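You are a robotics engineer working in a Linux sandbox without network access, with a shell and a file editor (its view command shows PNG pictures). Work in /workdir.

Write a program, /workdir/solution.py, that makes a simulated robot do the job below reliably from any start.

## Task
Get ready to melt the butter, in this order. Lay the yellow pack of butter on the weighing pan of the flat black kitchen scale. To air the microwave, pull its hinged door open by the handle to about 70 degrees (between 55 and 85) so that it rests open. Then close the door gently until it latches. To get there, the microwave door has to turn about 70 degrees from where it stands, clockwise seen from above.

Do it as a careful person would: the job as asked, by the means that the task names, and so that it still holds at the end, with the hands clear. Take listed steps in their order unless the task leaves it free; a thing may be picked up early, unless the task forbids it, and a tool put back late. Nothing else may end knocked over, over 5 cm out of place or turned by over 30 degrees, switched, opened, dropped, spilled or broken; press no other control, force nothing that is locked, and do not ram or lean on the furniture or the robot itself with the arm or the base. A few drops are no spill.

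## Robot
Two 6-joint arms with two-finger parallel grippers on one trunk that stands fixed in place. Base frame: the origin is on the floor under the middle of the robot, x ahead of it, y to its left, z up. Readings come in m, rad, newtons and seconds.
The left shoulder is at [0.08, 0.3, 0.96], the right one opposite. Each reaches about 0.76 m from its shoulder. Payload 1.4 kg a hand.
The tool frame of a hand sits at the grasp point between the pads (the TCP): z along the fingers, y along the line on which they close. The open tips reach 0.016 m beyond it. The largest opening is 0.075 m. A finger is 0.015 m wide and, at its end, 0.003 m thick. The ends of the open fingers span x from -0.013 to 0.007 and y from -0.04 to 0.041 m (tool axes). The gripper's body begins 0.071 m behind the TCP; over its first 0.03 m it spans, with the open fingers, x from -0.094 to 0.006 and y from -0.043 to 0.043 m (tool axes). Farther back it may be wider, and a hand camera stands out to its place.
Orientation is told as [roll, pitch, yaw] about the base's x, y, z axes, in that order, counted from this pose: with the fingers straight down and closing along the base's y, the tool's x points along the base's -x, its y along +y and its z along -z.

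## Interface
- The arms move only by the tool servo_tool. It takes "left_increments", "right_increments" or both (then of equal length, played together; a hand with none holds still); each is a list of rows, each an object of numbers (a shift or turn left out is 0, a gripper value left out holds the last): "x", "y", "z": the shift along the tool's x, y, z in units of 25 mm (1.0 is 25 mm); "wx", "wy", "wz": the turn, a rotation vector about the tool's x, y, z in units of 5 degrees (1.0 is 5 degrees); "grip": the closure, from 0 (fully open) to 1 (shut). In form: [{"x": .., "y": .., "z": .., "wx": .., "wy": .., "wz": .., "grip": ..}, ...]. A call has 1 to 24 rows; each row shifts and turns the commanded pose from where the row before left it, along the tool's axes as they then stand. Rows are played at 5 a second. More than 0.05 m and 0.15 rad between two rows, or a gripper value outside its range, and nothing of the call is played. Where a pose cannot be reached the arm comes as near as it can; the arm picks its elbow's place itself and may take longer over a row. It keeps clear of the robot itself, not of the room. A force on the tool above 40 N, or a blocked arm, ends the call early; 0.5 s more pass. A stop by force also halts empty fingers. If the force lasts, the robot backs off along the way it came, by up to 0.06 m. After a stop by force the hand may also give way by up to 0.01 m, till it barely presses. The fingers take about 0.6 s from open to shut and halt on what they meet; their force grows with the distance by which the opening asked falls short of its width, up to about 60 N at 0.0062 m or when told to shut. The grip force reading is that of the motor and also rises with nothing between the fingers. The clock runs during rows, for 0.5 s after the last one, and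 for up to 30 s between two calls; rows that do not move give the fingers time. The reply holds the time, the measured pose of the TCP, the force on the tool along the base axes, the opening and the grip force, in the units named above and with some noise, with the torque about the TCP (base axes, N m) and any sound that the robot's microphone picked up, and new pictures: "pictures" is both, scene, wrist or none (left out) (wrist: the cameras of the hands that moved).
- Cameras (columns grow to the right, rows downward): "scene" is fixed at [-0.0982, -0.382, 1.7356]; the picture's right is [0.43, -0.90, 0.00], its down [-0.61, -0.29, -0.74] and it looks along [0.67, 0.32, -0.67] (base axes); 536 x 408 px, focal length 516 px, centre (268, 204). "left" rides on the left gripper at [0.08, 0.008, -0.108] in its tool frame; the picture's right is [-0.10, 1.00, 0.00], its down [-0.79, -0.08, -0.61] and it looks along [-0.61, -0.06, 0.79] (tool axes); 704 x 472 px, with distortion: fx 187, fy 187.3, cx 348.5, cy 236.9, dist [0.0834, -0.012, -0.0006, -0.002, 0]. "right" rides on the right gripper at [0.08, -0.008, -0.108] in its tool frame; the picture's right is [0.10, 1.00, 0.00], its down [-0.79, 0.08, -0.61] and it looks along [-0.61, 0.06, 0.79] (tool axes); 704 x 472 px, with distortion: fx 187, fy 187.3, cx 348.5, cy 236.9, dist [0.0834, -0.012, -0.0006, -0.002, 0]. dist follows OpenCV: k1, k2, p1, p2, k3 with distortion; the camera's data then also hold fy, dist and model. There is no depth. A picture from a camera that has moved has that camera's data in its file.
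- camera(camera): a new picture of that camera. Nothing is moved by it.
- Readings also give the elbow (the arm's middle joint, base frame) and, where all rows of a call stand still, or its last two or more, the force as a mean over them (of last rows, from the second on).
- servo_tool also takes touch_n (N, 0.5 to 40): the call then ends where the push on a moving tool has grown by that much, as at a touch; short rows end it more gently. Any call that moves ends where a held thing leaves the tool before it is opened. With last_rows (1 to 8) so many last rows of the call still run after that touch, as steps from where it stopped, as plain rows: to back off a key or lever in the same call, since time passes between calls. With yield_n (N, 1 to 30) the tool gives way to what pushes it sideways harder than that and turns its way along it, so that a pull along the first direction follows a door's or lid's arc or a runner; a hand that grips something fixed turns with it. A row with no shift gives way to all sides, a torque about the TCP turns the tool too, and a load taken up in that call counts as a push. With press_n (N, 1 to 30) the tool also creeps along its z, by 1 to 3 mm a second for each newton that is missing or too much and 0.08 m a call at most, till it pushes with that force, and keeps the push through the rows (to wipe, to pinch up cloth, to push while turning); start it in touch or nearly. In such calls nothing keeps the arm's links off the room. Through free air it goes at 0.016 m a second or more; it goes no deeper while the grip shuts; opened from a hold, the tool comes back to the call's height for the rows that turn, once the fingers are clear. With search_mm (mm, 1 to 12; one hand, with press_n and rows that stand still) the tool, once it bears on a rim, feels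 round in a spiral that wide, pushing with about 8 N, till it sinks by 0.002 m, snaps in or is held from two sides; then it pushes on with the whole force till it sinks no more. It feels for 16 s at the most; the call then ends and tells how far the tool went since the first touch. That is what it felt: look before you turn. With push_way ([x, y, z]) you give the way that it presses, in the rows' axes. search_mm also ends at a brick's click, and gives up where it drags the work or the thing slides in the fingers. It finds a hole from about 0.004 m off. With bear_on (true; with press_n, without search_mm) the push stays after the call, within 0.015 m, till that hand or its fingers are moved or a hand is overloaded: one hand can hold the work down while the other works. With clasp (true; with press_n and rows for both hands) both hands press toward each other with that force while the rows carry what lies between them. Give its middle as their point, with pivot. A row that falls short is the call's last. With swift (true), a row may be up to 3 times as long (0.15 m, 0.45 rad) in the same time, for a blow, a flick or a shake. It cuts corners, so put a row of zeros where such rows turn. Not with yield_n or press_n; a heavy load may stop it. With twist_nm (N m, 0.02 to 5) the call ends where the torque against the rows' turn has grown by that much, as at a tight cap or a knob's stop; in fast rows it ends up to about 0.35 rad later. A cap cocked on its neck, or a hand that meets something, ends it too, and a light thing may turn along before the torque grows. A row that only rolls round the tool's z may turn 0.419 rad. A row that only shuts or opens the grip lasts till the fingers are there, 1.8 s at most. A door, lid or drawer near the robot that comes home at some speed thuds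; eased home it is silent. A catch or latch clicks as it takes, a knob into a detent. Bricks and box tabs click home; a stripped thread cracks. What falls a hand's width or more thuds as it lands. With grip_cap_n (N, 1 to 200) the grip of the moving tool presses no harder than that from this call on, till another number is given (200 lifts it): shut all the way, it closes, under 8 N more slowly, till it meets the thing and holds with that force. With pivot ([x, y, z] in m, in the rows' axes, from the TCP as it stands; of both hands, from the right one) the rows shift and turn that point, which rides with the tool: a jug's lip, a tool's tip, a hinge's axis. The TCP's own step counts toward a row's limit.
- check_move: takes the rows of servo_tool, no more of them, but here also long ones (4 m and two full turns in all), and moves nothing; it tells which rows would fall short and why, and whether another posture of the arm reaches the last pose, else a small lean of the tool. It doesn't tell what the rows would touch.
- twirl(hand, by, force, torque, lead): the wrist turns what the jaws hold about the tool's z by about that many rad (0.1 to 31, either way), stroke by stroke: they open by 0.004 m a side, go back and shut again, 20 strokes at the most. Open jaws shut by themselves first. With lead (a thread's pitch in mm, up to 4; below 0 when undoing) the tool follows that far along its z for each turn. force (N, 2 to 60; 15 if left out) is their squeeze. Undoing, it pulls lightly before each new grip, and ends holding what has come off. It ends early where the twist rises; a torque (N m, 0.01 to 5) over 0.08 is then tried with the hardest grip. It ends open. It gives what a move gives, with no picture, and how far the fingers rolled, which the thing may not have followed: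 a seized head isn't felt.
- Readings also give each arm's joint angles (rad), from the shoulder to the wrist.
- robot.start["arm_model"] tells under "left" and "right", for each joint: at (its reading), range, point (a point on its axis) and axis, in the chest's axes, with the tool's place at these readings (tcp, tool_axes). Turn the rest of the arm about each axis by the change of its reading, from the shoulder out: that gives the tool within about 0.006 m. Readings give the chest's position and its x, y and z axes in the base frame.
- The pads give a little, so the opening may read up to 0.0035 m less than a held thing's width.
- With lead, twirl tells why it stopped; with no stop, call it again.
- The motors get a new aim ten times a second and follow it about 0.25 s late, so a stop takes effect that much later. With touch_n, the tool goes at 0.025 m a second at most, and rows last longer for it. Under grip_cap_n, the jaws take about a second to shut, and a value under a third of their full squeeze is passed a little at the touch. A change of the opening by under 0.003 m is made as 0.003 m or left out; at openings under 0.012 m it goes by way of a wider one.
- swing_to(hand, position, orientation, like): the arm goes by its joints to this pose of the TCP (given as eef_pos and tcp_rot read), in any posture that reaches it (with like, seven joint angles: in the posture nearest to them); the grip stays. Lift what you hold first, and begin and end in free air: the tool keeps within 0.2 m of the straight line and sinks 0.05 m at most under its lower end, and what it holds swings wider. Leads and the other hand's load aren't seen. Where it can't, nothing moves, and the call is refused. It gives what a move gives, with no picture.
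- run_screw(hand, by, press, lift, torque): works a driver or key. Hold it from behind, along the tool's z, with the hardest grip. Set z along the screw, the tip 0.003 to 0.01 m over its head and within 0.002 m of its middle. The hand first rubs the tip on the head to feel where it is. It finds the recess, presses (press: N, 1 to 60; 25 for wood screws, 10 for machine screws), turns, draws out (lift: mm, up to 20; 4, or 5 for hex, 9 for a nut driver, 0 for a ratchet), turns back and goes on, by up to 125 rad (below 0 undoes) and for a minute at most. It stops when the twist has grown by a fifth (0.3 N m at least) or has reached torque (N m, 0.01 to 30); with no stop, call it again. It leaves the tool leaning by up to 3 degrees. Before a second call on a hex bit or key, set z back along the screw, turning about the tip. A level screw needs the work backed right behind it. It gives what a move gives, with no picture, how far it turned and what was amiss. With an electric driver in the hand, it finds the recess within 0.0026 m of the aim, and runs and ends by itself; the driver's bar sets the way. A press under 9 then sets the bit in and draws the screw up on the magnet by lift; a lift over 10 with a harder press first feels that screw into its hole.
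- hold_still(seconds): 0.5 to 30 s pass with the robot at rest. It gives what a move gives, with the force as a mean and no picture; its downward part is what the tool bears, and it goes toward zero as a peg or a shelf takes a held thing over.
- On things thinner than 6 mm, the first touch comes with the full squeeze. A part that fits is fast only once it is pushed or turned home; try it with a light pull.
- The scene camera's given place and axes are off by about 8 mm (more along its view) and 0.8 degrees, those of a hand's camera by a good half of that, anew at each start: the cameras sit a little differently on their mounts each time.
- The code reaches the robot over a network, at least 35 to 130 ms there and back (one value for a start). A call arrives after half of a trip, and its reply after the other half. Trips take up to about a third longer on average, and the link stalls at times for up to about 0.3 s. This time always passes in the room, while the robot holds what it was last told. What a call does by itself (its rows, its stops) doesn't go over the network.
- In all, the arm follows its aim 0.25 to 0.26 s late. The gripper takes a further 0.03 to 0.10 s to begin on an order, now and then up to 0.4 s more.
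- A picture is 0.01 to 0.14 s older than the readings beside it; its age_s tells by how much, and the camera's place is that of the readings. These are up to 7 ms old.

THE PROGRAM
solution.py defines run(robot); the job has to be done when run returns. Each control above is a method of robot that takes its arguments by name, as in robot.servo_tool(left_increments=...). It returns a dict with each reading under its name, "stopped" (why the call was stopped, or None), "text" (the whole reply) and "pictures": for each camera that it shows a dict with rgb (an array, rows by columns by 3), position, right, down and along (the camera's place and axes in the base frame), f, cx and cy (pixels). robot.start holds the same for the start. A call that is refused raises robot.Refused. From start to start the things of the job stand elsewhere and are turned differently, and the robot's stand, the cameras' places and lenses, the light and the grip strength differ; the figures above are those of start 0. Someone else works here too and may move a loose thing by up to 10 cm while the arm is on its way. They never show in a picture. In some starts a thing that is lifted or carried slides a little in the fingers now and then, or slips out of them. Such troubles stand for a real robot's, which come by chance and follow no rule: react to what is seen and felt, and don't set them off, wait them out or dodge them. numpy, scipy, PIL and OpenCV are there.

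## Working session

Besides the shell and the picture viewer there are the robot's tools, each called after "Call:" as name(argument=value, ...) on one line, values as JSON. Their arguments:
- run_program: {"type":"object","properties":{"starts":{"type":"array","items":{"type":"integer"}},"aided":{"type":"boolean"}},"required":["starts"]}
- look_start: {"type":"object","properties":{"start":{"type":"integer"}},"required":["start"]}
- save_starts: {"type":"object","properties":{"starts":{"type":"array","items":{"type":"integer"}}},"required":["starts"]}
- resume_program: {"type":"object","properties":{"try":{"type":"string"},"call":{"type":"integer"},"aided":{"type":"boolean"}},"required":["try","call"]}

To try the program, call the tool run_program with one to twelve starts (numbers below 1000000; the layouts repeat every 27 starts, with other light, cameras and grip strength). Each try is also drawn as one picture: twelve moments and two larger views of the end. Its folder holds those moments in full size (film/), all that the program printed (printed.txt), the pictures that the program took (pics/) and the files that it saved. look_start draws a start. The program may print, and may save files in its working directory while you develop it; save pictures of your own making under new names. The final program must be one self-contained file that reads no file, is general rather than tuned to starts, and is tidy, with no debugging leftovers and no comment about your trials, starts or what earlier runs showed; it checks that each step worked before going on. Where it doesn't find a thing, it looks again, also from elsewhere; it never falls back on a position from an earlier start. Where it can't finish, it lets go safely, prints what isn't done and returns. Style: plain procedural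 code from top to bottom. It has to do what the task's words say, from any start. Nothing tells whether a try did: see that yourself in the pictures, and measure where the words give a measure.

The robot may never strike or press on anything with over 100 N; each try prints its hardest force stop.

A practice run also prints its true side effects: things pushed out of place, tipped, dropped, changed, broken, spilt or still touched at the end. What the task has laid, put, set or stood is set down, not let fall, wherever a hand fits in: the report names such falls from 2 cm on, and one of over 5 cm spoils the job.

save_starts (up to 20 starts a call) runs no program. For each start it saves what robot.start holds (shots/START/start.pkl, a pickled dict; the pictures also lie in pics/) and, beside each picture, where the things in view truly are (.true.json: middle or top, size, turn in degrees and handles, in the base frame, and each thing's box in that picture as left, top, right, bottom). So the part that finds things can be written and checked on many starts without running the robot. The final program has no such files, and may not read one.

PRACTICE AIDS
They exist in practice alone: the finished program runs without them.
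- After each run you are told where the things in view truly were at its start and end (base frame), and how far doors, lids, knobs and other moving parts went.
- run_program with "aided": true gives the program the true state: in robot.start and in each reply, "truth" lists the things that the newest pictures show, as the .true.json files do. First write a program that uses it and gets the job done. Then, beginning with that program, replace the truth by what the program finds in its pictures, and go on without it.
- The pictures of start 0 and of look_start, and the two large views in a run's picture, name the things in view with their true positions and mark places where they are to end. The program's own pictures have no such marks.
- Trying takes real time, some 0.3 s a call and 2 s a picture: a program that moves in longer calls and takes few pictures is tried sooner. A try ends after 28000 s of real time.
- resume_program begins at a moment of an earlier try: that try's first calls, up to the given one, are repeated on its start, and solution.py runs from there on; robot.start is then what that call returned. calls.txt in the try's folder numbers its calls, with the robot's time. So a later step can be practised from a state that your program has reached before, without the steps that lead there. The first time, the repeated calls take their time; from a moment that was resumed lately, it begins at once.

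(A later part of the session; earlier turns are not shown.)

```bash
cd /workdir && cat src/d_butter.py src/x_run.py src/dev.py; cat t41.py t42.py sh_dbg.sh
```

```text
# ---------------------------------------------------------------- looking around

FRONT_VIEWS = [shift(.37, -.3, 1.14) @ aim(0, 75), shift(.33, -.25, 1.15) @ aim(20, 78),
               shift(.35, -.38, 1.15) @ aim(-15, 78)]
COUNTER_VIEWS = [shift(.38, -.33, 1.09) @ aim(0, 30), shift(.42, -.2, 1.09) @ aim(15, 35),
                 shift(.36, -.42, 1.09) @ aim(-25, 30)]


def find_microwave(job):
    start = tool(job, "right")
    follow(job, "right", [shift(z=max(0, 1 - start[2, 3])) @ start])
    for viewpoint in FRONT_VIEWS:
        follow(job, "right", [viewpoint])
        if look(job, "right", "microwave"):
            return
    raise RuntimeError("the microwave is not to be seen")


def survey_counter(job):
    """Look for the scale and the butter from one viewpoint after the other."""
    missing = ["scale", "butter"]
    for viewpoint in COUNTER_VIEWS:
        travel(job, "right", viewpoint)
        for camera in ("right", "scene"):
            look(job, camera, *missing)
            missing = [name for name in missing if name not in job.seen]
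            if not missing:
                return
    raise RuntimeError(f"the {missing[0]} is not to be seen")


# ---------------------------------------------------------------- the butter

LIFT = 0.016  # of the butter's underside over the counter, when it is taken
CARRY_HEIGHT = 0.024  # and over the pan, when it gets there
BUTTER_GRIP = 30  # newtons
PRESS_DEPTH = 0.04  # the soft arm presses with a few newtons when its aim lies this far under the fingertips
AWKWARD = 11  # the cost of a grip beyond which the butter is rather drawn nearer first


def backed_off(poses, share=1.0):
    return shift(z=0.03 * share) @ poses @ shift(z=-0.06 * share)


def handling_cost(job, poses, lift):
    """What it costs the arm to come to these tool poses at the butter, to lift it, or to leave it."""
    stages = np.stack([poses, lift @ poses, backed_off(poses, 0.5), backed_off(poses)])
    gap, reach = room_for(job, "right", stages, hand_balls(OPEN), solids(job, ["butter"]))
    return strain(gap.min(0), reach.min(0), 0.012)


def clear_of_keys(job):
    """The shift that takes the butter off the microwave's front, so that it can be lifted."""
    front = pose_of(job, "microwave")
    x, y, _ = place(inv(front) @ job.pose["butter"], BUTTER_BALLS[:, :3]).T
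    return shift(*-front[:3, 1] * np.max(y + 0.033, initial=0, where=x < PANEL[1][0] + 0.015))


def laying_choices(job, grips):
    """Butter poses on the pan, and what each costs the arm with each of the grips."""
    x, y, yaw = grid((-.008, 0, .008), (-.012, 0), np.arange(0, 360, 15))
    lying = job.pose["scale"] @ shift(PAN[0] + x, PAN[1] + y, PAN[2]) @ turn("z", yaw)
    return lying, handling_cost(job, lying @ grips[:, None], shift(z=CARRY_HEIGHT)) + np.hypot(x, y) / 0.015


def grip_choices(tilts, offsets, heights):
    """Grips (tool poses in the butter's frame), the same once the shut fingers have squared the
    butter up, and how awkward each is in itself."""
    end, lean, skew, tilt, along, height = grid((0, 180), (-7, 0, 7), np.arange(-14, 15, 7), tilts, offsets, heights)
    middle = shift(along, 0, height) @ aim(0, tilt)
    grips = turn("z", end) @ shift(along, 0, height) @ turn("z", skew) @ turn("x", lean) @ aim(0, tilt)
    balls = hand_balls(OPEN)
    beside = gap_to([(frame(), *BUTTER)], place(grips, balls[:, :3]), balls[:, 3])
    cost = ((np.maximum(0.005 - beside, 0) / 0.0015) ** 2 + abs(lean) / 5 + abs(skew) / 6
            + (along / 0.015) ** 2 + 50 * height + ((tilt - 35) / 40) ** 2)
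    fair = cost < AWKWARD
    return grips[fair], (turn("z", end) @ middle)[fair], cost[fair]


def choose_grip(job):
    """The grip that suits both taking and laying best, the same grip squared up, and its cost."""
    grips, squared, cost = grip_choices(np.arange(-20, 71, 5), np.arange(-.03, .02, .0075), (.024, .029, .034))
    cost += handling_cost(job, job.pose["butter"] @ grips, shift(z=LIFT) @ clear_of_keys(job))
    order = cost.argsort()
    few = order[np.sort(np.unique(squared[order].round(4), axis=0, return_index=True)[1])[:60]]
    total = cost[few] + laying_choices(job, squared[few])[1].min(1)
    best = few[total.argmin()]
    job.last_grip = untwist(inv(squared[best]) @ grips[best])[3:].round(), squared[best][:3, 3], np.degrees(np.arccos(-squared[best][2, 2])).round(), cost[best], total.min() - cost[best]
    return grips[best], squared[best], total.min()


def choose_drag(job):
    """The shift along the counter that brings the butter to where it is easy to take."""
    x, y = grid(np.arange(-.12, .13, .02), np.arange(-.12, .13, .02))
    way = between(job.pose["butter"], shift(x, y) @ job.pose["butter"], 3)
    gap_now, gap = (gap_to(solids(job, ["butter", "room"]), place(poses, BUTTER_BALLS[:, :3]), BUTTER_BALLS[:, 3])
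                    for poses in (job.pose["butter"], way))
    inset = (inv(pose_of(job, "microwave")) @ way[:, -1])[:, 1, 3] - WORKTOP[0][1]
    free = (inset > 0.055) & (gap.min(1) > min(gap_now, 0.01) - 0.001)
    grips, _, awkwardness = grip_choices((10, 30, 45, 55), (-.0075, .0075), (.032,))
    cost = strain(gap[:, -1], 1, 0.02) + abs(np.hypot(x, y) - 0.04) / 0.04 + 10 * IMPOSSIBLE * ~free
    cost[free] += (awkwardness + handling_cost(job, way[free, -1:] @ grips, shift(z=LIFT))).min(1)
    job.last_grip = x[cost.argmin()], y[cost.argmin()], cost.min()
    if cost.min() > IMPOSSIBLE:
        raise RuntimeError("there is no place where the hand can take the butter")
    return shift(x, y)[cost.argmin()]


def choose_touch(job, drag):
    """The tool pose that sets the shut fingertips on the butter's top, with room for the drag."""
    along, yaw, tilt, roll = grid(np.arange(-.03, .04, .01), np.arange(-50, 71, 10), np.arange(20, 76, 5),
                                  np.arange(-75, 76, 25))
    tips = (job.pose["butter"] @ shift(along, 0, BUTTER[1][2]))[:, :3, 3]
    poses = frame(tips) @ aim(yaw, tilt) @ turn("z", roll) @ shift(z=-FINGERTIP)
    stages = np.stack([shift(z=0.03) @ poses, poses, drag @ poses, shift(z=0.03) @ drag @ poses])
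    gap, reach = room_for(job, "right", stages, hand_balls(0), solids(job, ["butter"]))
    cost = strain(gap.min(0), reach.min(0), 0.02) + (along / 0.02) ** 2 + (tilt / 60) ** 2 + abs(roll) / 60
    job.last_grip = job.last_grip, [round(v[cost.argmin()], 3) for v in (along, yaw, tilt, roll, gap.min(0), reach.min(0), cost)]
    if cost.min() > IMPOSSIBLE:
        raise RuntimeError("the butter lies out of the hand's reach")
    return poses[cost.argmin()]


def still_there(job, planned):
    """Look at the butter, and tell whether it lies about where the move was planned for."""
    seen = look(job, "right", "butter")
    distance, angle = apart(planned, job.pose["butter"])
    return seen and distance < 0.012 and angle < 8


def drag_butter(job):
    """Press the shut fingertips on the butter and draw it over the counter."""
    planned, drag = job.pose["butter"], choose_drag(job)
    on_top = choose_touch(job, drag)
    set_opening(job, "right", 0, grip_cap_n=BUTTER_GRIP)
    if travel(job, "right", shift(z=0.03) @ on_top) and still_there(job, planned):
        over = shift(z=0.012) @ job.pose["butter"] @ inv(planned) @ on_top
        if follow(job, "right", [over], 0.04) and settle(job, "right", over, 0.004):
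            pressed = shift(z=-0.012 - PRESS_DEPTH) @ over
            follow(job, "right", [pressed, drag @ pressed, drag @ over], 0.04)
            assume(job, "butter", drag @ job.pose["butter"], [.012, .012, .001, 0, 0, 12])
        above = shift(z=0.03) @ tool(job, "right")
        follow(job, "right", [above], 0.05)
        settle(job, "right", above, 0.01)


def holds_butter(job):
    return job.held is not None and 0.052 < job.reading["right_width"] < 0.07


def level_at(job, height):
    """The tool pose that holds the butter level where it is, with its underside at that height."""
    butter = tool(job, "right") @ job.held
    return shift(*butter[:2, 3], height) @ turn("z", heading(butter)) @ inv(job.held)


def set_butter_down(job):
    """Lower the butter onto what is under it, open the fingers and draw back."""
    ground = job.pose["scale"][2, 3] + PAN[2] * rests_on_scale(job, job.pose["butter"][:3, 3])
    for _ in range(3):
        if holds_butter(job) and job.pose["butter"][2, 3] > ground + 0.001:
            follow(job, "right", [level_at(job, ground - 0.002)], 0.02)
    job.held = None
    set_opening(job, "right", OPEN)
    follow(job, "right", [backed_off(tool(job, "right"))], 0.06)
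    x, y = job.pose["butter"][:2, 3]
    assume(job, "butter", shift(x, y, ground) @ turn("z", heading(job.pose["butter"])), [.005, .005, .002, 0, 0, 4])


def take_butter(job, grip, squared):
    """Come to the butter in stages, with a look before each, grip it and lift it a little."""
    planned = job.pose["butter"]
    if not travel(job, "right", backed_off(planned @ grip)):
        return False
    if job.reading["right_width"] < OPEN - 0.002:
        set_opening(job, "right", OPEN)
    for share, within in ((0.5, 0.004), (0, 0.0025)):
        there = still_there(job, planned)
        goal = backed_off(job.pose["butter"] @ grip, share)
        if not (there and follow(job, "right", [goal], 0.05) and settle(job, "right", goal, within)):
            follow(job, "right", [backed_off(planned @ grip)], 0.06)
            return False
    set_opening(job, "right", 0, grip_cap_n=BUTTER_GRIP)
    job.held = inv(squared)
    job.pose["butter"] = tool(job, "right") @ job.held
    clear = clear_of_keys(job) @ tool(job, "right")
    lifted = shift(z=LIFT) @ clear
    if (holds_butter(job) and follow(job, "right", [shift(z=0.003) @ clear, lifted], 0.04)
            and settle(job, "right", lifted, 0.005) and holds_butter(job)):
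        return True
    set_butter_down(job)
    return False


def off_pan(job):
    """How far the butter's underside is from the middle of the pan; a tilt counts too."""
    pose = shift(*-PAN) @ inv(job.pose["scale"]) @ job.pose["butter"]
    return max(norm(pose[:3, 3]), 0.2 * norm(pose[:2, 2]))


def look_at_butter(job):
    """Look at the butter and, when it is by the pan, at the scale too."""
    if off_pan(job) > 0.05:
        return look(job, "right", "butter")
    return look(job, "right", "butter", "scale") or (job.seen >= {"butter"} and look(job, "scene", "scale"))


def beside_scale(job, goal):
    """The pose at the goal's height from which the held butter is to cross the scale's edge."""
    butter = job.pose["butter"]
    x, y, share = grid(np.arange(-.24, .25, .02), np.arange(-.24, .25, .02), (0, .5, 1))
    poses = shift(x, y) @ goal @ turn("z", share * heading(inv(goal) @ butter))
    stages = np.stack([poses, shift(z=LIFT - PAN[2] - CARRY_HEIGHT) @ poses]) @ inv(job.held)
    gap, reach = room_for(job, "right", stages, laden(job, "right"), solids(job, ["butter"]))
    cost = strain(gap.min(0), reach.min(0), 0.02) + IMPOSSIBLE * (exposure(job, stages[1]) > 0.01)
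    return poses[np.argmin(cost + np.hypot(x, y) / 0.04 + apart(butter, poses)[0] / 0.06 + abs(share - 0.5))]


def lay_butter(job):
    """Carry the butter until the pictures show it over the pan, and set it down. As it may slide
    in the fingers, it crosses the scale's edge only once it is seen to hang high enough."""
    for _ in range(7):
        look_at_butter(job)
        butter = job.pose["butter"]
        lying, cost = laying_choices(job, inv(job.held)[None])
        distance, angle = apart(butter, shift(z=CARRY_HEIGHT) @ lying)
        best = np.argmin(cost[0] + angle / 40 + distance / 0.05)
        if not holds_butter(job) or cost.min() > IMPOSSIBLE or (distance[best] < 0.009 and angle[best] < 10):
            break
        goal = shift(z=CARRY_HEIGHT) @ lying[best]
        if goal[2, 3] - butter[2, 3] > 0.008 and not rests_on_scale(job, butter[:3, 3]):
            goal = beside_scale(job, goal)
        if not travel(job, "right", goal @ inv(job.held)):
            break
    set_butter_down(job)


def weigh_butter(job):
    survey_counter(job)
    for _ in range(12):
        if off_pan(job) < 0.022:
            return
        grip, squared, cost = choose_grip(job)
        if cost > AWKWARD:
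            drag_butter(job)
        elif take_butter(job, grip, squared):
            lay_butter(job)
        if not look_at_butter(job):
            survey_counter(job)
    raise RuntimeError("the butter does not come to lie on the pan")


# ---------------------------------------------------------------- the job

def let_go(job):
    """Put down or release whatever the hands hold, and draw them back from it."""
    if job.held is not None:
        set_butter_down(job)
    for hand in ("right", "left"):
        if job.reading[hand + "_width"] < OPEN - 0.005:
            set_opening(job, hand, BAR_OPENING)
            follow(job, hand, [tool(job, hand) @ shift(z=-0.06)], 0.05)


def run(robot):
    job = new_job(robot)
    to_do = ["lay the butter on the scale", "open the microwave's door", "shut the door"]
    try:
        find_microwave(job)
        for step in (weigh_butter, air_microwave, shut_microwave):
            step(job)
            to_do.pop(0)
        to_do.append("see that the butter is still on the pan")
        weigh_butter(job)
        print("Done: the butter is on the scale, and the microwave is aired and latched.")
    except (RuntimeError, robot.Refused) as trouble:
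        let_go(job)
        print(f"Not done: {'; '.join(to_do)} ({trouble}).")


# ================================================================ development only
import pickle as _pk, time as _tm
np.set_printoptions(legacy='1.25', precision=4, suppress=True, linewidth=200)
_LOG = []
_DBG = []
def _p(*a): _DBG.append(' '.join(map(str, a)))
class _Rec:
    def __init__(s, r): s._r = r; s.start = r.start; s.Refused = r.Refused; _LOG.append(('start', {}, r.start))
    def __getattr__(s, k):
        f = getattr(s._r, k)
        def g(**kw):
            r = f(**kw); _LOG.append((k, kw, r))
            if k == 'servo_tool' and 'pictures' not in kw:
                h = 'left' if 'left_increments' in kw else 'right'
                t = r['text']; snd = [l for l in t.split('\n') if not l.startswith(('time', 'left', 'right', 'chest'))]
                _p('  #%d t%.1f %s %drows' % (len(_LOG) - 1, r['time'], h, len(kw[h + '_increments'])), np.array(r[h + '_eef_pos']), 'F', r[h + '_force'], 'w', r[h + '_width'], r[h + '_grip_force'], r['stopped'] or '', *[l for l in snd if not l.startswith('stops so far')])
            return r
        return g
_fit0 = fit
def _fmt(job, n):
    P = pose_of(job, n)
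    if n in ('right', 'left'): return '%s err %s %s mount %s' % (n, (untwist(job.pose[n])[:3] * 1000).round(1), untwist(job.pose[n])[3:].round(1), (untwist(job.pose[n + ' camera'])[:3] * 1000).round(1))
    if n == 'door': return 'door %.1f' % door_angle(job)
    return '%s %s %.1f' % (n, P[:3, 3], heading(P)) + (' tilt %.0f' % np.degrees(np.arccos(min(1, P[2, 2]))) if n == 'butter' else '')
def fit(job, view, parts, count=1000, **k):
    t = _tm.time(); ok = _fit0(job, view, parts, count, **k)
    _p('  #%d fit %s %s %d/%d chi %.0f %.1fs' % (len(_LOG) - 1, view.name, 'ok' if ok else 'NO', job.last_fit[1], job.last_fit[0], job.last_fit[2], _tm.time() - t), *[_fmt(job, n) for n in parts], _fmt(job, view.name) if 'microwave' in parts and view.name != 'scene' else '')
    return ok
_settle0 = settle
def settle(job, hand, goal, within=0.002):
    global follow
    f0 = follow
    def f(*a, **k):
        _p('     settle off', (untwist(inv(goal) @ tool(job, hand)) * ([1000] * 3 + [1] * 3)).round(1)); return f0(*a, **k)
    follow = f
    try: ok = _settle0(job, hand, goal, within)
    finally: follow = f0
    _p('     settled', ok, within, (untwist(inv(goal) @ tool(job, hand)) * ([1000] * 3 + [1] * 3)).round(1)); return ok
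_cbg = choose_bar_grip
def choose_bar_grip(job, hand, target):
    r = _cbg(job, hand, target); _p('   bar grip', hand, job.last_grip); return r
_cg = choose_grip
def choose_grip(job):
    try: return _cg(job)
    finally: _p('   butter grip', getattr(job, 'last_grip', None))
_cd = choose_touch
def choose_touch(job, drag):
    try: return _cd(job, drag)
    finally: _p('   butter drag', getattr(job, 'last_grip', None))
_run0 = run
def run(robot):
    try: _run0(_Rec(robot))
    finally:
        if type(robot).__name__ != 'R': _pk.dump(_LOG, open('log.pkl', 'wb')); open('dbg.txt', 'w').write('\n'.join(_DBG) + '\n')
"""capture the door looks of runs made with the present code"""
import pickle,sys,copy,os,numpy as np,solution as S,replay
S.look=replay._look;S.photograph=replay._ph
_s=S.spot_door
for d in sys.argv[1:]:
    log=pickle.load(open(d+'/log.pkl','rb'));out=[];r=replay.R(log);S._LOG.clear()
    def cap(job,view):
        j=S.copy_of(job);j.robot=None;j.rng=None;j.heard='';j.reading={k:v for k,v in j.reading.items() if k!='pictures'}
        T=[t['now'] for t in log[r.i][2].get('truth',[]) if t['name']=='microwave door']
        out.append((r.i,j,view,T[0] if T else None));return _s(job,view)
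    S.spot_door=cap
    try: S.run(r)
    except replay.Done: pass
    pickle.dump(out,open('tmp/df_%s.pkl'%os.path.basename(d),'wb'));print(d,len(out),end='; ')
import pickle,numpy as np,solution as S,kinsim,glob,types
from numpy.linalg import inv,norm
log=pickle.load(open('runs/015_start76/log.pkl','rb'));A=log[0][2]['arm_model']['right']
print('range',np.round(A['range'],2).tolist())
for i in (54,60,113,129,133,134,135,136):
    r=log[i][2];T=S.read_tool(types.SimpleNamespace(reading=r),'right');print(i,r['right_joint angles'][3],'%.1f'%(1000*S.posture('right',T[None])[0][0]),end=' | ')
print()
s=kinsim.Sim(22,0,0);s.err={h:np.eye(4) for h in s.err};job=s.world();job.reading=s.reply()
yaw,pitch,height=S.grid(np.arange(-20,66,3),(0,4,8,12,16,20),np.arange(1.025,1.1,.01))
for hand,angles in(('right',(0,5,10,15,20,24,27,31)),('left',(12,15,18,21,24,27))):
    for a in angles:
        G=S.shift(z=height)@S.aim(90+yaw,90+pitch);j=S.copy_of(job,door=S.turn('z',-a))
        g,r=S.room_for(job,hand,S.on_bar(job,a,G),S.hand_balls(.034),S.solids(j,['handle']))
        k=np.argmax(np.where(g>.008,r,-1));print(hand[0],a,'reach %.0f gap %.0f'%(r[k]*1000,g[k]*1000),(yaw[k],pitch[k],round(height[k],3)),end='; ')
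    print()
# read TCP against the true bar at the first grip
from plan import truth
o=[]
for f in sorted(glob.glob('runs/01[45]*/log.pkl')):
    n=int(f.split('start')[1].split('/')[0]);M=truth(n%27)[0];d=open(f[:-7]+'dbg.txt').read()
    short=eval(d.split('bar grip right (')[1].split(']')[0]+']')[3]
    for k,kw,r in pickle.load(open(f,'rb')):
        if k=='servo_tool' and .008<r['right_width']<.014:
            T=S.read_tool(types.SimpleNamespace(reading=r),'right');b=S.place(M,[(*S.BAR[:2],T[2,3])])[0];u=(b-S.SHOULDER['right']);u/=norm(u)
            o.append(round(1000*((T[:3,3]+short*T[:3,2]-b)@u)));break
print(o)
# compact view of a run's log
grep -v "fit \(right\|left\) \(ok\|NO\) [^ ]* chi [^ ]* [^ ]* \(right\|left\) err" runs/$1/dbg.txt | grep -v "NO.*microwave" | grep -v "settle off" | sed 's/array//g;s/  */ /g;s/ mount .*//' | sed -n "$2p" | cut -c1-${3:-150}
```

```bash
cd /workdir && grep -n "bar grip" runs/015_start76/dbg.txt | cut -c1-220; sh sh_dbg.sh 015_start76 '150,260' 170 | tail -75
```

```text
66:   bar grip right ([55.0, 8.0, 1.065, 0.008], 27, array([103.3767,   0.0529,   0.    ,   0.1316]), 0.0, 0.0, 105.31001039563526)
89:   bar grip right ([55.0, 15.0, 1.09, 0.008], 27, array([2.9216, 0.0022, 0.    , 0.0323]), 0.0, 0.0, 5.738270298251797)
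127:   bar grip left ([10.0, 8.0, 1.045, 0.0], 70, array([0.1451, 0.0063, 0.02  , 0.    , 0.    , 0.    , 0.    , 0.002 , 0.4376]), 0.0, 0.0, 1.2376411330105623)
155:   bar grip left ([10.0, 8.0, 1.045, 0.0], 27, array([0.1365, 0.0059, 0.0152, 0.0319]), 0.0, 0.0, 0.9364636900897025)
185:   bar grip right ([55.0, 8.0, 1.065, 0.008], 0, array([  0.6314,   0.0157,   0.3435, 104.7444]), 0.0, 0.0, 106.67771352541182)
224:   bar grip right ([55.0, 8.0, 1.065, 0.008], 0, array([  2.8061,   0.2669,   0.5719, 105.7424]), 0.0, 0.0, 107.67575101909259)
294:   bar grip right ([55.0, 8.0, 1.065, 0.008], 0, array([  0.9769,   0.2917,   1.0882, 106.2353]), 0.0, 0.0, 108.16858846926226)
316:   bar grip right ([55.0, 8.0, 1.065, 0.008], 0, array([0.    , 0.    , 0.0207, 2.3966]), 0.0, 0.0, 4.329942138291366)
337:   bar grip right ([52.0, 8.0, 1.065, 0.008], 0, array([0.    , 0.    , 0.    , 1.6065]), 0.0, 0.0, 3.539811921505075)
354:   bar grip right ([52.0, 8.0, 1.065, 0.008], 0, array([0.   , 0.   , 0.   , 1.369]), 0.0, 0.0, 3.3023780194838963)
 settled True 0.005 [ 1.4 -0.7 0.8 -0.1 0.1 -0.1]
 bar grip right ([55.0, 8.0, 1.065, 0.008], 0, ([ 2.8061, 0.2669, 0.5719, 105.7424]), 0.0, 0.0, 107.67575101909259)
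 #121 t256.6 right 3rows [0.6488 0.005 1.0515] F [5.8, 4.4, -0.2] w 0.0746 0.0 
 #122 t257.4 right 1rows [0.6507 0.0002 1.0471] F [4.3, 3.5, -1.2] w 0.0746 0.1 
 settled True 0.005 [-0.6 -0.2 0.1 0.1 -0.2 -0.1]
 #123 fit right ok 71/83 chi 2 0.6s microwave [ 1.0868 0.0663 -0. ] -134.8 door 30.4 right err [ -6.1 -0.9 -14.5] [-3.8 -0.4 -1.3]
 #123 fit right ok 69/82 chi 9 0.6s microwave [ 1.0869 0.0662 -0. ] -134.8 door 30.3 right err [ -6.2 -1.5 -14.2] [-3.9 -0.5 -1.3]
 #124 t262.0 right 3rows [ 0.6504 -0.0003 1.048 ] F [0.7, 1.1, -1.3] w 0.0346 0.1 
 #125 t263.8 right 6rows [0.7035 0.0061 1.0668] F [-8.7, -5.3, -0.2] w 0.0346 0.1 
 #126 t264.8 right 2rows [0.7051 0.0079 1.0523] F [-8.0, -4.9, -0.5] w 0.0346 0.2 
 settled True 0.003 [ 1.1 -0.5 -0.4 0. 0.4 0.1]
 #127 fit right ok 57/71 chi 0 0.7s microwave [ 1.0868 0.0662 -0. ] -134.8 door 29.8 right err [ -5.2 -0.3 -15.5] [-3.9 -0.3 -1.3]
 #127 fit right ok 55/73 chi 3 0.7s microwave [ 1.0868 0.0663 -0. ] -134.8 door 36.8 right err [ -4.9 -1.2 -15.4] [-4. -0.4 -1.5]
 #127 fit right ok 57/72 chi 5 0.6s microwave [ 1.0868 0.0663 -0. ] -134.8 door 29.6 right err [ -5.3 -1.3 -15.5] [-4. -0.4 -1.4]
 #127 fit right ok 54/72 chi 1 0.6s microwave [ 1.0868 0.0662 -0. ] -134.8 door 37.0 right err [ -4.8 -0. -15.6] [-3.8 -0.2 -1.4]
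 #128 t270.8 right 3rows [0.7053 0.0079 1.0527] F [-7.3, -3.4, -0.2] w 0.0346 0.1 
 #129 t272.4 right 5rows [0.75 0.014 1.05 ] F [-0.5, -0.5, -0.1] w 0.0346 0.0 
 #130 t273.4 right 2rows [0.7474 0.0111 1.0871] F [-3.7, -1.7, 2.4] w 0.0346 0.1 
 #131 t274.9 right 4rows [0.7511 0.0126 1.054 ] F [-3.5, -1.5, 2.0] w 0.0346 0.1 
 #132 t275.7 right 1rows [0.7508 0.0122 1.0603] F [-2.3, -0.1, 1.7] w 0.0346 0.0 
 settled True 0.003 [ 0.6 -0.2 0.1 0. -0.3 0. ]
 #133 t277.7 right 3rows [0.7513 0.0126 1.0517] F [-1.8, 0.1, -0.5] w 0.0106 32.1 
 #134 t280.6 right 23rows [ 0.7605 -0.0009 1.0643] F [-1.7, 0.5, 2.1] w 0.0102 34.4 stopped in row 12 (right hand): the force on the tool passed its limit at 40 N (the re
 #135 t282.0 right 3rows [ 0.7629 -0.0005 1.0362] F [-1.9, 0.0, -3.3] w 0.0342 0.0 
 #136 t284.4 right 9rows [0.7629 0. 1.001 ] F [20.5, 10.2, 8.1] w 0.0342 0.3 
 #137 t285.8 right 3rows [0.7625 0.0003 1.0001] F [21.6, 10.9, 6.9] w 0.0746 0.0 
 #138 fit right ok 25/32 chi 1 1.0s microwave [1.087 0.066 0. ] -134.9 door 79.3 right err [ -4.6 2.4 -12.8] [-4. -0.9 -1.4]
 #138 fit right ok 25/32 chi 1 1.1s microwave [1.087 0.066 0. ] -134.9 door 87.3 right err [ -4.6 2.4 -12.8] [-4. -0.9 -1.4]
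 #138 fit right ok 25/32 chi 1 0.9s microwave [1.087 0.066 0. ] -134.9 door 95.3 right err [ -4.6 2.4 -12.8] [-4. -0.9 -1.4]
 #138 fit right ok 25/32 chi 1 1.0s microwave [1.087 0.066 0. ] -134.9 door 99.3 right err [ -4.6 2.4 -12.8] [-4. -0.9 -1.4]
 #139 fit scene ok 168/210 chi 5 0.8s microwave [ 1.0876 0.0648 -0.0002] -135.0 door 25.0 
 #139 fit scene ok 166/209 chi 3 0.9s microwave [ 1.0877 0.0647 -0.0002] -135.0 door 24.4 
 #139 fit scene ok 173/222 chi 15 0.7s microwave [ 1.0871 0.0654 -0.0001] -134.9 door 26.0 
 #139 fit scene ok 141/185 chi 10 0.6s microwave [ 1.0876 0.065 -0.0002] -135.0 door 23.4 
 #140 t316.1 left 3rows [0.2828 0.2166 0.8821] F [-3.2, -0.3, -2.0] w 0.0749 0.1 
 settled True 0.005 [ 1.8 0.1 0.7 0. 0.3 -0.3]
 bar grip right ([55.0, 8.0, 1.065, 0.008], 0, ([ 0.9769, 0.2917, 1.0882, 106.2353]), 0.0, 0.0, 108.16858846926226)
 #141 t319.4 right 6rows [0.7628 0.001 1.0147] F [2.0, 1.0, 3.7] w 0.0746 0.1 stopped in row 6 (right hand): the arm was blocked (hand on something outside); the commande
 #142 t321.8 right 3rows [ 0.7639 -0.0005 0.9992] F [-6.8, -2.5, 5.4] w 0.0339 0.2 
 #143 t323.0 right 10rows [0.7636 0.0005 1. ] F [0.0, 1.0, 3.4] w 0.0339 0.1 stopped in row 4 (right hand): the arm was blocked (hand on something outside); the commanded
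 #144 t324.4 right 3rows [0.7635 0.0006 0.9946] F [1.6, 0.3, 2.8] w 0.0749 0.2 
 #145 fit right ok 53/73 chi 14 0.7s microwave [ 1.0876 0.0646 -0.0001] -135.0 door 22.9 right err [-1.1 -3. -1.7] [-1.6 -1.6 -2.3]
 #146 t336.4 left 3rows [0.2828 0.2163 0.8823] F [-2.0, 1.1, -0.9] w 0.0749 0.0 
 settled True 0.005 [ 1.6 -0.2 0.7 0.1 0.3 -0.3]
 bar grip right ([55.0, 8.0, 1.065, 0.008], 0, ([0. , 0. , 0.0207, 2.3966]), 0.0, 0.0, 4.329942138291366)
 #147 t339.2 right 6rows [0.763 0.0013 0.997 ] F [24.2, 12.6, 11.1] w 0.0749 0.1 
 settled False 0.005 [ 68.1 25.9 112.9 -0.6 4.9 -4. ]
 #148 t341.6 right 3rows [ 0.7632 -0.0024 0.9984] F [23.1, 10.9, 10.8] w 0.0342 1.2 
 #149 t344.5 right 9rows [ 0.764 -0.0033 1.0131] F [2.3, 1.1, 3.8] w 0.0342 0.0 stopped in row 9 (right hand): the arm was blocked (hand on something outside); the comman
 #150 t345.9 right 3rows [ 0.764 -0.0022 0.9827] F [-2.2, -2.0, -4.4] w 0.0746 0.1 
 #151 fit right ok 66/88 chi 3 0.9s microwave [ 1.0876 0.0648 -0.0001] -135.0 door 21.9 right err [-1.3 -0.6 1. ] [-1.1 -1.3 -1.7]
 #151 fit right ok 65/87 chi 5 0.9s microwave [ 1.0876 0.0648 -0.0001] -135.0 door 21.5 right err [-0.9 -2. 1.5] [-1.2 -1.4 -2. ]
 #151 fit right ok 65/89 chi 14 0.8s microwave [ 1.0876 0.0647 -0.0001] -135.0 door 22.1 right err [-1.5 0.5 0.6] [-1. -1.1 -1.5]
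 #152 t356.9 left 3rows [0.2829 0.2162 0.8827] F [-4.3, 1.8, -1.9] w 0.0749 0.0 
 settled True 0.005 [ 1.5 -0.2 0.2 0. 0.3 -0.3]
 bar grip right ([52.0, 8.0, 1.065, 0.008], 0, ([0. , 0. , 0. , 1.6065]), 0.0, 0.0, 3.539811921505075)
 #153 t359.6 right 6rows [ 0.7628 -0.0046 0.9969] F [22.3, 11.8, 10.9] w 0.0746 0.1 
 settled False 0.005 [ 67.9 29.6 112.2 -0.5 5.5 -4. ]
 #154 t362.0 right 3rows [ 0.763 -0.0069 0.9985] F [22.7, 11.4, 11.7] w 0.0339 0.7 
 #155 t365.1 right 10rows [ 0.7635 -0.0081 1.0137] F [2.7, 0.4, 4.6] w 0.0339 0.4 stopped in row 10 (right hand): the arm was blocked (hand on something outside); the com
 #156 t366.9 right 3rows [ 0.764 -0.007 0.9936] F [-2.8, -1.9, -4.1] w 0.0749 0.0 
 #157 fit right ok 72/92 chi 1 0.6s microwave [ 1.0876 0.0648 -0.0001] -135.0 door 22.3 right err [-0.9 0.1 2.3] [-0.9 -1.4 -1.8]
 #157 fit right ok 71/94 chi 9 0.6s microwave [ 1.0876 0.0648 -0.0001] -135.0 door 22.0 right err [-0.6 -0.9 2.5] [-1. -1.5 -2. ]
 #157 fit right ok 62/89 chi 5 0.6s microwave [ 1.0875 0.0648 -0.0001] -135.0 door 22.5 right err [-1.1 0.9 1.3] [-0.9 -1.3 -1.6]
 #158 t374.0 left 3rows [0.2831 0.2158 0.8829] F [-1.4, -0.1, 0.6] w 0.0749 0.0 
 settled True 0.005 [ 1.1 -0.5 -0. 0.1 0.3 -0.1]
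 bar grip right ([52.0, 8.0, 1.065, 0.008], 0, ([0. , 0. , 0. , 1.369]), 0.0, 0.0, 3.3023780194838963)
 #159 t376.6 right 6rows [ 0.7614 -0.0087 0.9964] F [22.5, 12.5, 10.4] w 0.0749 0.2 
 settled False 0.005 [ 68.8 23.7 112. 1.5 5.9 -5.1]
 #160 t379.1 right 3rows [ 0.7618 -0.0109 0.9981] F [22.3, 12.1, 9.8] w 0.0336 1.2 
 #161 t382.1 right 10rows [ 0.7622 -0.0117 1.0139] F [4.4, 0.9, 4.1] w 0.0336 0.4 stopped in row 10 (right hand): the arm was blocked (hand on something outside); the com
 #162 t383.9 right 3rows [ 0.7622 -0.0103 0.9912] F [-0.9, -1.6, -4.7] w 0.0746 0.1 
 #163 fit right ok 66/88 chi 1 0.9s microwave [ 1.0875 0.0648 -0.0001] -135.0 door 21.7 right err [-1. 1. 1.3] [-1. -1.2 -1.6]
 #163 fit right ok 72/91 chi 4 0.9s microwave [ 1.0876 0.0648 -0.0001] -135.0 door 21.3 right err [-0.6 -0. 2.8] [-0.9 -1.4 -1.8]
 #163 fit right ok 65/88 chi 10 1.0s microwave [ 1.0875 0.0648 -0.0001] -135.0 door 21.8 right err [-1.1 1.6 1.1] [-0.9 -1.2 -1.5]
```

```bash
cd /workdir && python3 t42.py 2>&1 | cut -c1-600; cat kinsim.py | head -120
```

```text
range [[-2.58, 3.02], [-1.54, 2.06], [0.0, 0.0], [0.03, 3.05], [-1.54, 1.54], [0.03, 3.11], [-2.06, 2.06]]
54 0.394 1.7 | 60 0.419 2.1 | 113 1.145 51.9 | 129 0.283 0.2 | 133 0.257 -0.1 | 134 0.213 0.3 | 135 0.195 0.1 | 136 0.18 0.2 | 
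r 0 reach 6 gap 10 (55.0, 20.0, 1.065); r 5 reach 19 gap 11 (58.0, 20.0, 1.065); r 10 reach 27 gap 11 (61.0, 20.0, 1.065); r 15 reach 33 gap 11 (64.0, 20.0, 1.065); r 20 reach 34 gap 8 (64.0, 20.0, 1.065); r 24 reach 33 gap 8 (61.0, 8.0, 1.025); r 27 reach 28 gap 10 (55.0, 16.0, 1.025); r 31 reach 17 gap 9 (52.0, 16.0, 1.025); 
l 12 reach -87 gap -50 (-20.0, 0.0, 1.025); l 15 reach -74 gap -50 (-20.0, 0.0, 1.025); l 18 reach -8 gap 9 (16.0, 16.0, 1.025); l 21 reach 5 gap 12 (19.0, 16.0, 1.025); l 24 reach 17 gap 12 (19.0, 16.0, 1.025); l 27 reach 29 gap 11 (22.0, 16.0, 1.025); 
[0, 7, 1, 11, 2, 2, 3, 4, 1, -3, -10, -3, 3, -11, -9, 2, 3, 13, 8, 2, -4, 6]
"""kinematic dry run of the whole program: true state in place of pictures"""
import numpy as np,pickle,sys,time,warnings;warnings.simplefilter("ignore")
import solution as S
from plan import truth
from scipy.spatial.transform import Rotation
inv=np.linalg.inv
class Sim:
    class Refused(Exception): pass
    def __init__(s,n,seed,move):
        s.rng=np.random.default_rng(seed);st=pickle.load(open(f'shots/{n}/start.pkl','rb'));st['text']='';st['stopped']=None
        s.start=st;s.M,s.B,s.K=truth(n);s.th=0;s.held=None;s.bar=None
        j=S.new_job(s);s.T={h:S.read_tool(j,h) for h in('left','right')};s.w={h:.075 for h in s.T}
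        s.err={h:S.twist(s.rng.normal(size=6)*([.004]*3+[2.2]*3)) for h in s.T}
        s.worst={};s.phase='';s.maxth=0;s.calls=0
        if move:
            for _ in range(1000):
                a=s.rng.uniform(0,6.3);B=S.shift(*(s.rng.uniform(.03,.1)*np.array([np.cos(a),np.sin(a)])))@s.B@S.turn('z',s.rng.uniform(-15,15))
                c=S.place(inv(s.M)@B,S.grid((-.05,0,.05),(-.031,0,.031),(0,)).T);k=S.place(inv(s.K)@B,S.grid((-.05,0,.05),(-.031,0,.031),(0,)).T)
                if c[:,1].min()>-.21 and not((c[:,0]<.495)&(c[:,1]>-.012)).any() and not((abs(k[:,0])<.09)&(abs(k[:,1])<.115)).any() and c[:,0].max()<.72: s.B=B;break
    def world(s):
        j=S.new_job(s);j.pose.update(microwave=s.M@S.shift(S.DISPLAY[0]),butter=s.B,scale=s.K,door=S.turn('z',-s.th),**s.err);j.found={'microwave','door','scale','butter'};return j
    def hold_still(s,**k): return s.reply()
    def reply(s,text=''):
        r={'text':text,'stopped':None,'time':0}
        for h,T in s.T.items(): r.update({h+'_eef_pos':T[:3,3].tolist(),h+'_tcp_rot':Rotation.from_matrix((T@inv(S.aim(0,0)))[:3,:3]).as_euler('xyz').tolist(),h+'_width':s.w[h],h+'_force':0,h+'_grip_force':0})
        return r
    def servo_tool(s,**k):
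        h='left' if 'left_increments' in k else 'right';text='';s.calls+=1
        for i,row in enumerate(k[h+'_increments']):
            T0=s.T[h]
            s.T[h]=s.T[h]@S.twist(np.array([row.get(a,0) for a in('x','y','z','wx','wy','wz')])*([.025]*3+[5]*3));T=s.T[h]@s.err[h]
            if s.w[h]<.001 and s.held is None:
                tip=(T@S.shift(z=.016))[2,3]
                if tip<.95:
                    s.B=S.shift(*(s.T[h]-T0)[:2,3])@s.B;T=S.shift(z=.95-tip)@T
            if 'grip' in row:
                s.w[h]=.075*(1-row['grip']);s.held=s.bar=None
                if row['grip']==1 and 'drag_butter' not in [f.f_code.co_name for f in frames()]:
                    if np.linalg.norm((inv(s.B)@T)[:3,3])<.07: s.w[h]=.0617;s.held=inv(T)@s.B
                    else: s.w[h]=.012;s.bar=inv(T)@s.M@S.turn('z',-s.th)@S.shift(*S.BAR[:2],T[2,3])
            if s.held is not None: s.B=T@s.held
            if s.bar is not None:
                x,y=(inv(s.M)@T@s.bar)[:2,3];th=max(0,np.degrees(np.arctan2(S.BAR[1],S.BAR[0])-np.arctan2(y,x)))
                if s.th>.3>=th: text='click'
                s.th=th;s.maxth=max(s.maxth,th)
            j=s.world();fn=[f.f_code.co_name for f in frames() if f.f_code.co_name in('travel','find_microwave','take_butter','set_butter_down','swing_door','drag_butter')][0]
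            wo=['butter'] if s.held is not None or fn in('take_butter','set_butter_down','drag_butter') else ['handle'] if fn=='swing_door' else []
            g,r=S.room_for(j,h,T[None],S.hand_balls(s.w[h]),S.solids(j,wo));key=fn[:6]+h[0]
            if s.held is not None and fn=='travel':
                key='carry';j.held=s.held;j.reading=s.reply();g,r=S.room_for(j,h,T[None],S.laden(j,h),S.solids(j,wo))
            o=s.worst.get(key,(1,1));s.worst[key]=(min(o[0],g[0]),min(o[1],r[0]))
        return s.reply(text)
def frames():
    f=sys._getframe()
    while f: yield f;f=f.f_back
def look(job,cam,*names):
    s=job.robot;s=getattr(s,'_r',s);w=s.world()
    for k in ('microwave','door',*names)+((cam,) if cam!='scene' and names else ()): job.pose[k]=w.pose[k];job.found.add(k)
    if job.held is not None and 'butter' in names: job.held=inv(S.tool(job,'right'))@s.B
    job.cov*=0;job.seen=set(names);return True
S.look=look;S.photograph=lambda *a:None;S.fit_mount=lambda *a:None
if __name__=='__main__':
    seed,move=int(sys.argv[1]),int(sys.argv[2])
    if move: S.air_microwave=S.shut_microwave=lambda j:None
    for n in map(int,sys.argv[3:]):
        s=Sim(n,seed*100+n,move);t=time.time();print(n,end=' ');S.print=lambda m:print(m[:4] if m[0]=='D' else m,end=' ')
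        S._run0(s);print('th %.0f calls %d'%(s.maxth,s.calls),' '.join('%s %.0f/%.0f'%(k,v[0]*1000,v[1]*1000) for k,v in s.worst.items()),'%.0fs'%(time.time()-t),flush=True)
```

```bash
cd /workdir && sh sh_dbg.sh 015_start76 '50,150' 165 | grep -v "^ settled True" | head -90; cat t36.py
```

```text
 #31 fit right ok 47/48 chi 1 0.3s scale [ 0.6823 -0.3956 0.9108] -134.7 
 bar grip right ([55.0, 8.0, 1.065, 0.008], 27, ([103.3767, 0.0529, 0. , 0.1316]), 0.0, 0.0, 105.31001039563526)
 #33 t64.9 right 12rows [ 0.7087 -0.1705 1.0573] F [-2.8, -2.0, 1.9] w 0.0749 0.1 
 #34 t65.9 right 2rows [ 0.7161 -0.1701 1.0481] F [-10.5, -2.0, 0.1] w 0.0749 0.1 
 #35 fit right ok 131/138 chi 1 0.8s microwave [ 1.0852 0.0709 -0.0002] -134.4 door -0.1 right err [-4.6 1.6 -4.6] [-2.2 -1.2 -1.6]
 #36 t70.2 right 3rows [ 0.717 -0.1695 1.0498] F [-5.7, -1.4, 0.3] w 0.0349 0.1 
 #37 t72.0 right 6rows [ 0.7688 -0.1625 1.0569] F [-13.9, -2.5, -0.9] w 0.0349 0.1 
 #38 t72.9 right 1rows [ 0.7698 -0.1597 1.0544] F [1.2, 0.4, 0.7] w 0.0349 0.2 
 #39 fit right ok 91/95 chi 0 0.9s microwave [ 1.0851 0.0708 -0.0002] -134.4 door -0.2 right err [-3.6 1.8 -3.9] [-2.2 -1.2 -1.7]
 #40 t75.9 right 3rows [ 0.7699 -0.1598 1.0541] F [-4.9, -1.3, 0.2] w 0.0349 0.1 
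 #41 t77.6 right 5rows [ 0.8125 -0.1526 1.043 ] F [-5.3, -1.0, -0.1] w 0.0349 0.0 
 #42 t78.8 right 3rows [ 0.81 -0.1542 1.0851] F [-4.0, -0.7, 2.2] w 0.0349 0.0 
 settled False 0.003 [-24.6 -0.4 0.5 0.4 -3. 0.3]
 #43 t80.0 right 3rows [ 0.8111 -0.1541 1.076 ] F [-2.8, -0.3, 1.7] w 0.0349 0.0 
 #44 t82.4 right 9rows [ 0.7273 -0.1691 1.0406] F [7.9, 2.1, -1.5] w 0.0349 0.1 
 #45 t84.2 right 3rows [ 0.7272 -0.1691 1.0397] F [-0.2, -0.2, -0.2] w 0.0749 0.0 
 #46 fit right ok 143/149 chi 0 1.9s microwave [ 1.0851 0.0708 -0.0002] -134.4 door -0.0 right err [-3.7 1.7 -4.3] [-2.2 -1.2 -1.7]
 bar grip right ([55.0, 15.0, 1.09, 0.008], 27, ([2.9216, 0.0022, 0. , 0.0323]), 0.0, 0.0, 5.738270298251797)
 #47 t88.4 right 3rows [ 0.7177 -0.1719 1.0613] F [5.8, 2.1, 0.5] w 0.0749 0.0 
 #48 fit right ok 101/105 chi 0 0.8s microwave [ 1.0853 0.0708 -0.0002] -134.4 door -0.0 right err [-4.6 1.6 -3.7] [-2.3 -1.1 -1.6]
 #49 t92.7 right 3rows [ 0.7171 -0.1718 1.0639] F [3.7, 1.2, -0.6] w 0.0349 0.0 
 #50 t94.5 right 6rows [ 0.7651 -0.1607 1.0836] F [-13.6, -2.0, -0.9] w 0.0349 0.0 
 #51 t95.5 right 2rows [ 0.7719 -0.1598 1.0726] F [-14.6, -3.7, 0.2] w 0.0349 0.0 
 #52 fit right ok 67/77 chi 0 1.0s microwave [ 1.0855 0.0706 -0.0002] -134.4 door -0.1 right err [-4.8 2.2 -3.2] [-2.3 -1.1 -1.7]
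 #53 t98.2 right 3rows [ 0.7719 -0.1604 1.073 ] F [-8.2, -1.2, 0.3] w 0.0349 0.1 
 #54 t99.8 right 5rows [ 0.8143 -0.1517 1.0672] F [5.1, 1.6, 0.5] w 0.0349 0.1 
 #55 t101.2 right 3rows [ 0.8104 -0.1531 1.1057] F [-4.9, -1.3, 1.4] w 0.0349 0.1 
 #56 t102.5 right 3rows [ 0.8144 -0.153 1.0687] F [8.7, 2.5, -2.2] w 0.0349 0.1 
 #57 t103.5 right 2rows [ 0.8139 -0.1531 1.0779] F [-1.3, 0.0, -1.0] w 0.0349 0.0 
 #58 t104.4 right 1rows [ 0.8129 -0.154 1.0871] F [7.5, 0.6, -1.3] w 0.0349 0.1 
 #59 t105.2 right 1rows [ 0.813 -0.1527 1.0803] F [-4.3, -0.4, -0.9] w 0.0349 0.1 
 #60 t107.2 right 3rows [ 0.8128 -0.1545 1.0816] F [2.4, 1.2, 1.4] w 0.0118 36.1 
 #61 t111.8 right 20rows [ 0.752 -0.0462 1.0817] F [-11.9, -7.3, -2.7] w 0.0118 37.7 
 #62 t115.4 right 15rows [ 0.7412 -0.0091 1.0826] F [-0.3, -1.6, -0.7] w 0.0118 37.3 
 #63 t116.5 right 3rows [ 0.7421 -0.0112 1.0818] F [-4.2, -1.5, -1.3] w 0.0118 36.8 
 #64 t118.0 right 3rows [ 0.7423 -0.0121 1.082 ] F [-2.7, -1.9, -0.9] w 0.0336 0.2 
 #65 t120.5 right 10rows [ 0.6596 -0.0274 1.058 ] F [6.9, 3.1, -0.8] w 0.0336 0.1 
 #66 t122.8 right 3rows [ 0.6605 -0.0282 1.0565] F [-0.2, -1.0, 0.1] w 0.0749 0.0 
 #67 fit right ok 69/83 chi 3 0.9s microwave [ 1.0861 0.0694 -0.0002] -134.5 door 26.2 right err [ -7.6 2.5 -11.8] [-2.8 -0. -0.9]
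 #67 fit right ok 63/82 chi 7 0.8s microwave [ 1.0861 0.0695 -0.0002] -134.5 door 25.8 right err [-7.4 0.7 -9.7] [-2.9 -0.4 -1.1]
 #67 fit right ok 55/80 chi 2 1.4s microwave [ 1.0856 0.0702 -0.0002] -134.4 door 32.3 right err [-2.6 0.7 -5.3] [-2.3 -1.3 -1.9]
 #68 t130.6 right 18rows [ 0.3747 -0.3025 1.1285] F [-0.5, 2.1, -3.0] w 0.0749 0.1 
 bar grip left ([10.0, 8.0, 1.045, 0.0], 70, ([0.1451, 0.0063, 0.02 , 0. , 0. , 0. , 0. , 0.002 , 0.4376]), 0.0, 0.0, 1.2376411330105623)
 #69 t138.4 left 18rows [0.6647 0.0495 1.0322] F [-6.2, 2.6, 1.2] w 0.0749 0.1 
 #70 fit left ok 195/205 chi 3 0.6s microwave [ 1.0855 0.0689 -0. ] -134.5 door 26.2 left err [ 4.4 5.1 -0.5] [-0.8 0.9 3. ]
 #71 t141.7 left 3rows [0.6646 0.0481 1.0347] F [-4.3, 2.4, 0.2] w 0.0339 0.1 
 #72 t143.5 left 6rows [0.7049 0.0135 1.046 ] F [-11.5, 5.5, -0.4] w 0.0339 0.0 
 #73 t144.3 left 1rows [0.7063 0.0119 1.044 ] F [-8.2, 4.1, -0.1] w 0.0339 0.0 
 #74 fit left ok 134/150 chi 0 0.9s microwave [ 1.0856 0.0687 -0. ] -134.5 door 26.0 left err [ 5.2 5.8 -0.3] [-0.9 0.9 3. ]
 #75 t147.1 left 3rows [0.7064 0.0119 1.0442] F [-6.2, 1.4, 0.1] w 0.0339 0.1 
 #76 t148.7 left 5rows [ 0.743 -0.0143 1.0512] F [-11.8, 5.1, -1.0] w 0.0339 0.1 
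 #77 t150.7 left 3rows [ 0.7426 -0.0151 1.0519] F [-5.6, 3.1, -0.5] w 0.0118 40.3 
 #78 t156.1 left 24rows [0.7463 0.1549 1.0506] F [-2.5, -1.7, 0.1] w 0.0118 36.1 
 #79 t158.3 left 8rows [0.7669 0.2103 1.0506] F [-7.9, -2.2, 0.2] w 0.0118 36.2 
 #80 t162.0 left 15rows [0.7833 0.241 1.0514] F [7.7, -0.8, 1.4] w 0.0118 35.1 
 #81 t163.0 left 2rows [0.7826 0.2394 1.0508] F [-7.8, -1.9, 0.4] w 0.0118 35.4 
 #82 t164.4 left 3rows [0.7826 0.2393 1.0509] F [-0.3, -0.9, 0.5] w 0.0336 0.1 
 #83 t167.0 left 10rows [0.7131 0.2894 1.0198] F [7.4, 0.5, -1.4] w 0.0336 0.0 
 #84 t168.8 left 3rows [0.7132 0.2889 1.0187] F [0.0, -0.6, -0.6] w 0.0746 0.1 
 #85 fit left ok 127/149 chi 1 0.6s microwave [ 1.0858 0.0682 -0. ] -134.6 door 69.1 left err [ 3.4 3.5 -0.4] [-0.3 0.5 2.4]
 #85 fit left ok 125/150 chi 8 0.6s microwave [ 1.0861 0.0676 -0. ] -134.7 door 68.7 left err [-4.3 0.8 -0.4] [-0.4 1.1 3. ]
 #87 fit left ok 127/150 chi 0 1.5s microwave [ 1.0858 0.0681 -0. ] -134.6 door 69.1 left err [ 3.5 3.2 -0.3] [-0.3 0.5 2.4]
 #87 fit left ok 127/149 chi 7 0.8s microwave [ 1.0859 0.068 -0. ] -134.6 door 68.9 left err [ 3.6 2. -0.1] [-0.4 0.5 2.4]
 bar grip left ([10.0, 8.0, 1.045, 0.0], 27, ([0.1365, 0.0059, 0.0152, 0.0319]), 0.0, 0.0, 0.9364636900897025)
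 #88 t180.6 left 3rows [0.7001 0.2988 1.0375] F [0.7, -1.0, -0.6] w 0.0746 0.1 
 #89 fit left ok 136/156 chi 0 0.7s microwave [ 1.0859 0.068 -0. ] -134.6 door 69.0 left err [4.3 1.2 0. ] [-0.3 0.5 2.4]
 #90 t184.7 left 3rows [0.7 0.2986 1.0399] F [3.1, 0.5, -1.8] w 0.0346 0.0 
 #91 t186.5 left 6rows [0.7403 0.2675 1.057 ] F [-10.4, -0.8, 0.1] w 0.0346 0.0 
 #92 t187.7 left 2rows [0.7466 0.2672 1.04 ] F [-8.9, -1.6, -0.1] w 0.0346 0.0 
 #93 t188.5 left 1rows [0.7473 0.2663 1.0438] F [-7.6, -0.2, 0.0] w 0.0346 0.0 
 #94 fit left ok 118/126 chi 2 0.8s microwave [ 1.0861 0.0676 -0. ] -134.7 door 68.9 left err [ 3.2 3.8 -1.3] [-0.5 0.6 2.4]
 #95 t191.3 left 3rows [0.7474 0.2661 1.0438] F [-6.7, -0.8, 1.2] w 0.0346 0.0 
 #96 t192.9 left 5rows [0.782 0.2392 1.0504] F [-11.4, -0.9, -0.4] w 0.0346 0.2 
 #97 t195.1 left 3rows [0.7828 0.2389 1.0507] F [-10.0, 0.0, 0.1] w 0.0118 37.6 
 #98 t200.5 left 24rows [0.7354 0.0763 1.0506] F [-10.1, 3.2, 0.5] w 0.0118 37.8 
 #99 t202.7 left 8rows [0.7384 0.0147 1.0509] F [-14.6, 5.4, -0.1] w 0.0115 36.4 
 #100 t205.1 left 9rows [ 0.7438 -0.0087 1.0511] F [-12.9, 4.6, -0.1] w 0.0115 36.7 
 #101 t205.9 left 1rows [ 0.7436 -0.0091 1.0516] F [-11.4, 3.7, -0.7] w 0.0115 36.6 
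 #102 t207.3 left 3rows [ 0.7441 -0.0088 1.0528] F [1.3, -0.3, 1.0] w 0.0336 0.1 
 #103 t209.8 left 10rows [0.674 0.0383 1.021 ] F [7.5, -2.8, -0.8] w 0.0336 0.0 
 #104 t211.4 left 3rows [0.6737 0.0385 1.0207] F [4.9, -2.2, -1.2] w 0.0749 0.1 
 #105 fit left ok 193/204 chi 1 0.7s microwave [1.0862 0.0673 0. ] -134.7 door 27.2 left err [5.5 2.4 0.8] [-0.3 0.9 2.9]
 #106 t217.9 left 21rows [0.2886 0.2174 0.8846] F [5.0, -2.8, -0.5] w 0.0749 0.0 
 #107 t218.7 left 1rows [0.2833 0.2161 0.8824] F [-4.0, 1.7, -0.2] w 0.0749 0.1 
 bar grip right ([55.0, 8.0, 1.065, 0.008], 0, ([ 0.6314, 0.0157, 0.3435, 104.7444]), 0.0, 0.0, 106.67771352541182)
 #108 t223.7 right 18rows [ 0.6517 -0.0261 1.0429] F [-6.5, -4.9, 0.4] w 0.0749 0.0 
 #109 fit right ok 71/89 chi 1 0.6s microwave [1.0863 0.0672 0. ] -134.7 door 27.0 right err [ -9.5 -2.5 -11.6] [-3.1 -0.2 -0.8]
import pickle,numpy as np,glob,sys
for f in sorted(glob.glob('runs/%s*/log.pkl'%sys.argv[1])):
    log=pickle.load(open(f,'rb'));o=[];z0=None
    for i,(k,kw,r) in enumerate(log):
        T={t['name']:t for t in r.get('truth',[])}
        if k=='servo_tool' and 0.052<r['right_width']<0.07 and 'butter pack' in T:
            b=T['butter pack'];z=r['right_eef_pos'][2]
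            if z0 is None: z0=z
            o.append(('*' if 'pictures' in kw else '')+'%.0f/%.0f'%((z-z0)*1000,(b['foot_top_z'][0]-.91)*1000)+('t%d'%b['tilt'] if b['tilt']>2 else '')+('g%.0f'%r['right_grip_force'] if r['right_grip_force']<25 else ''))
    print(f[9:-8],' '.join(o))
```

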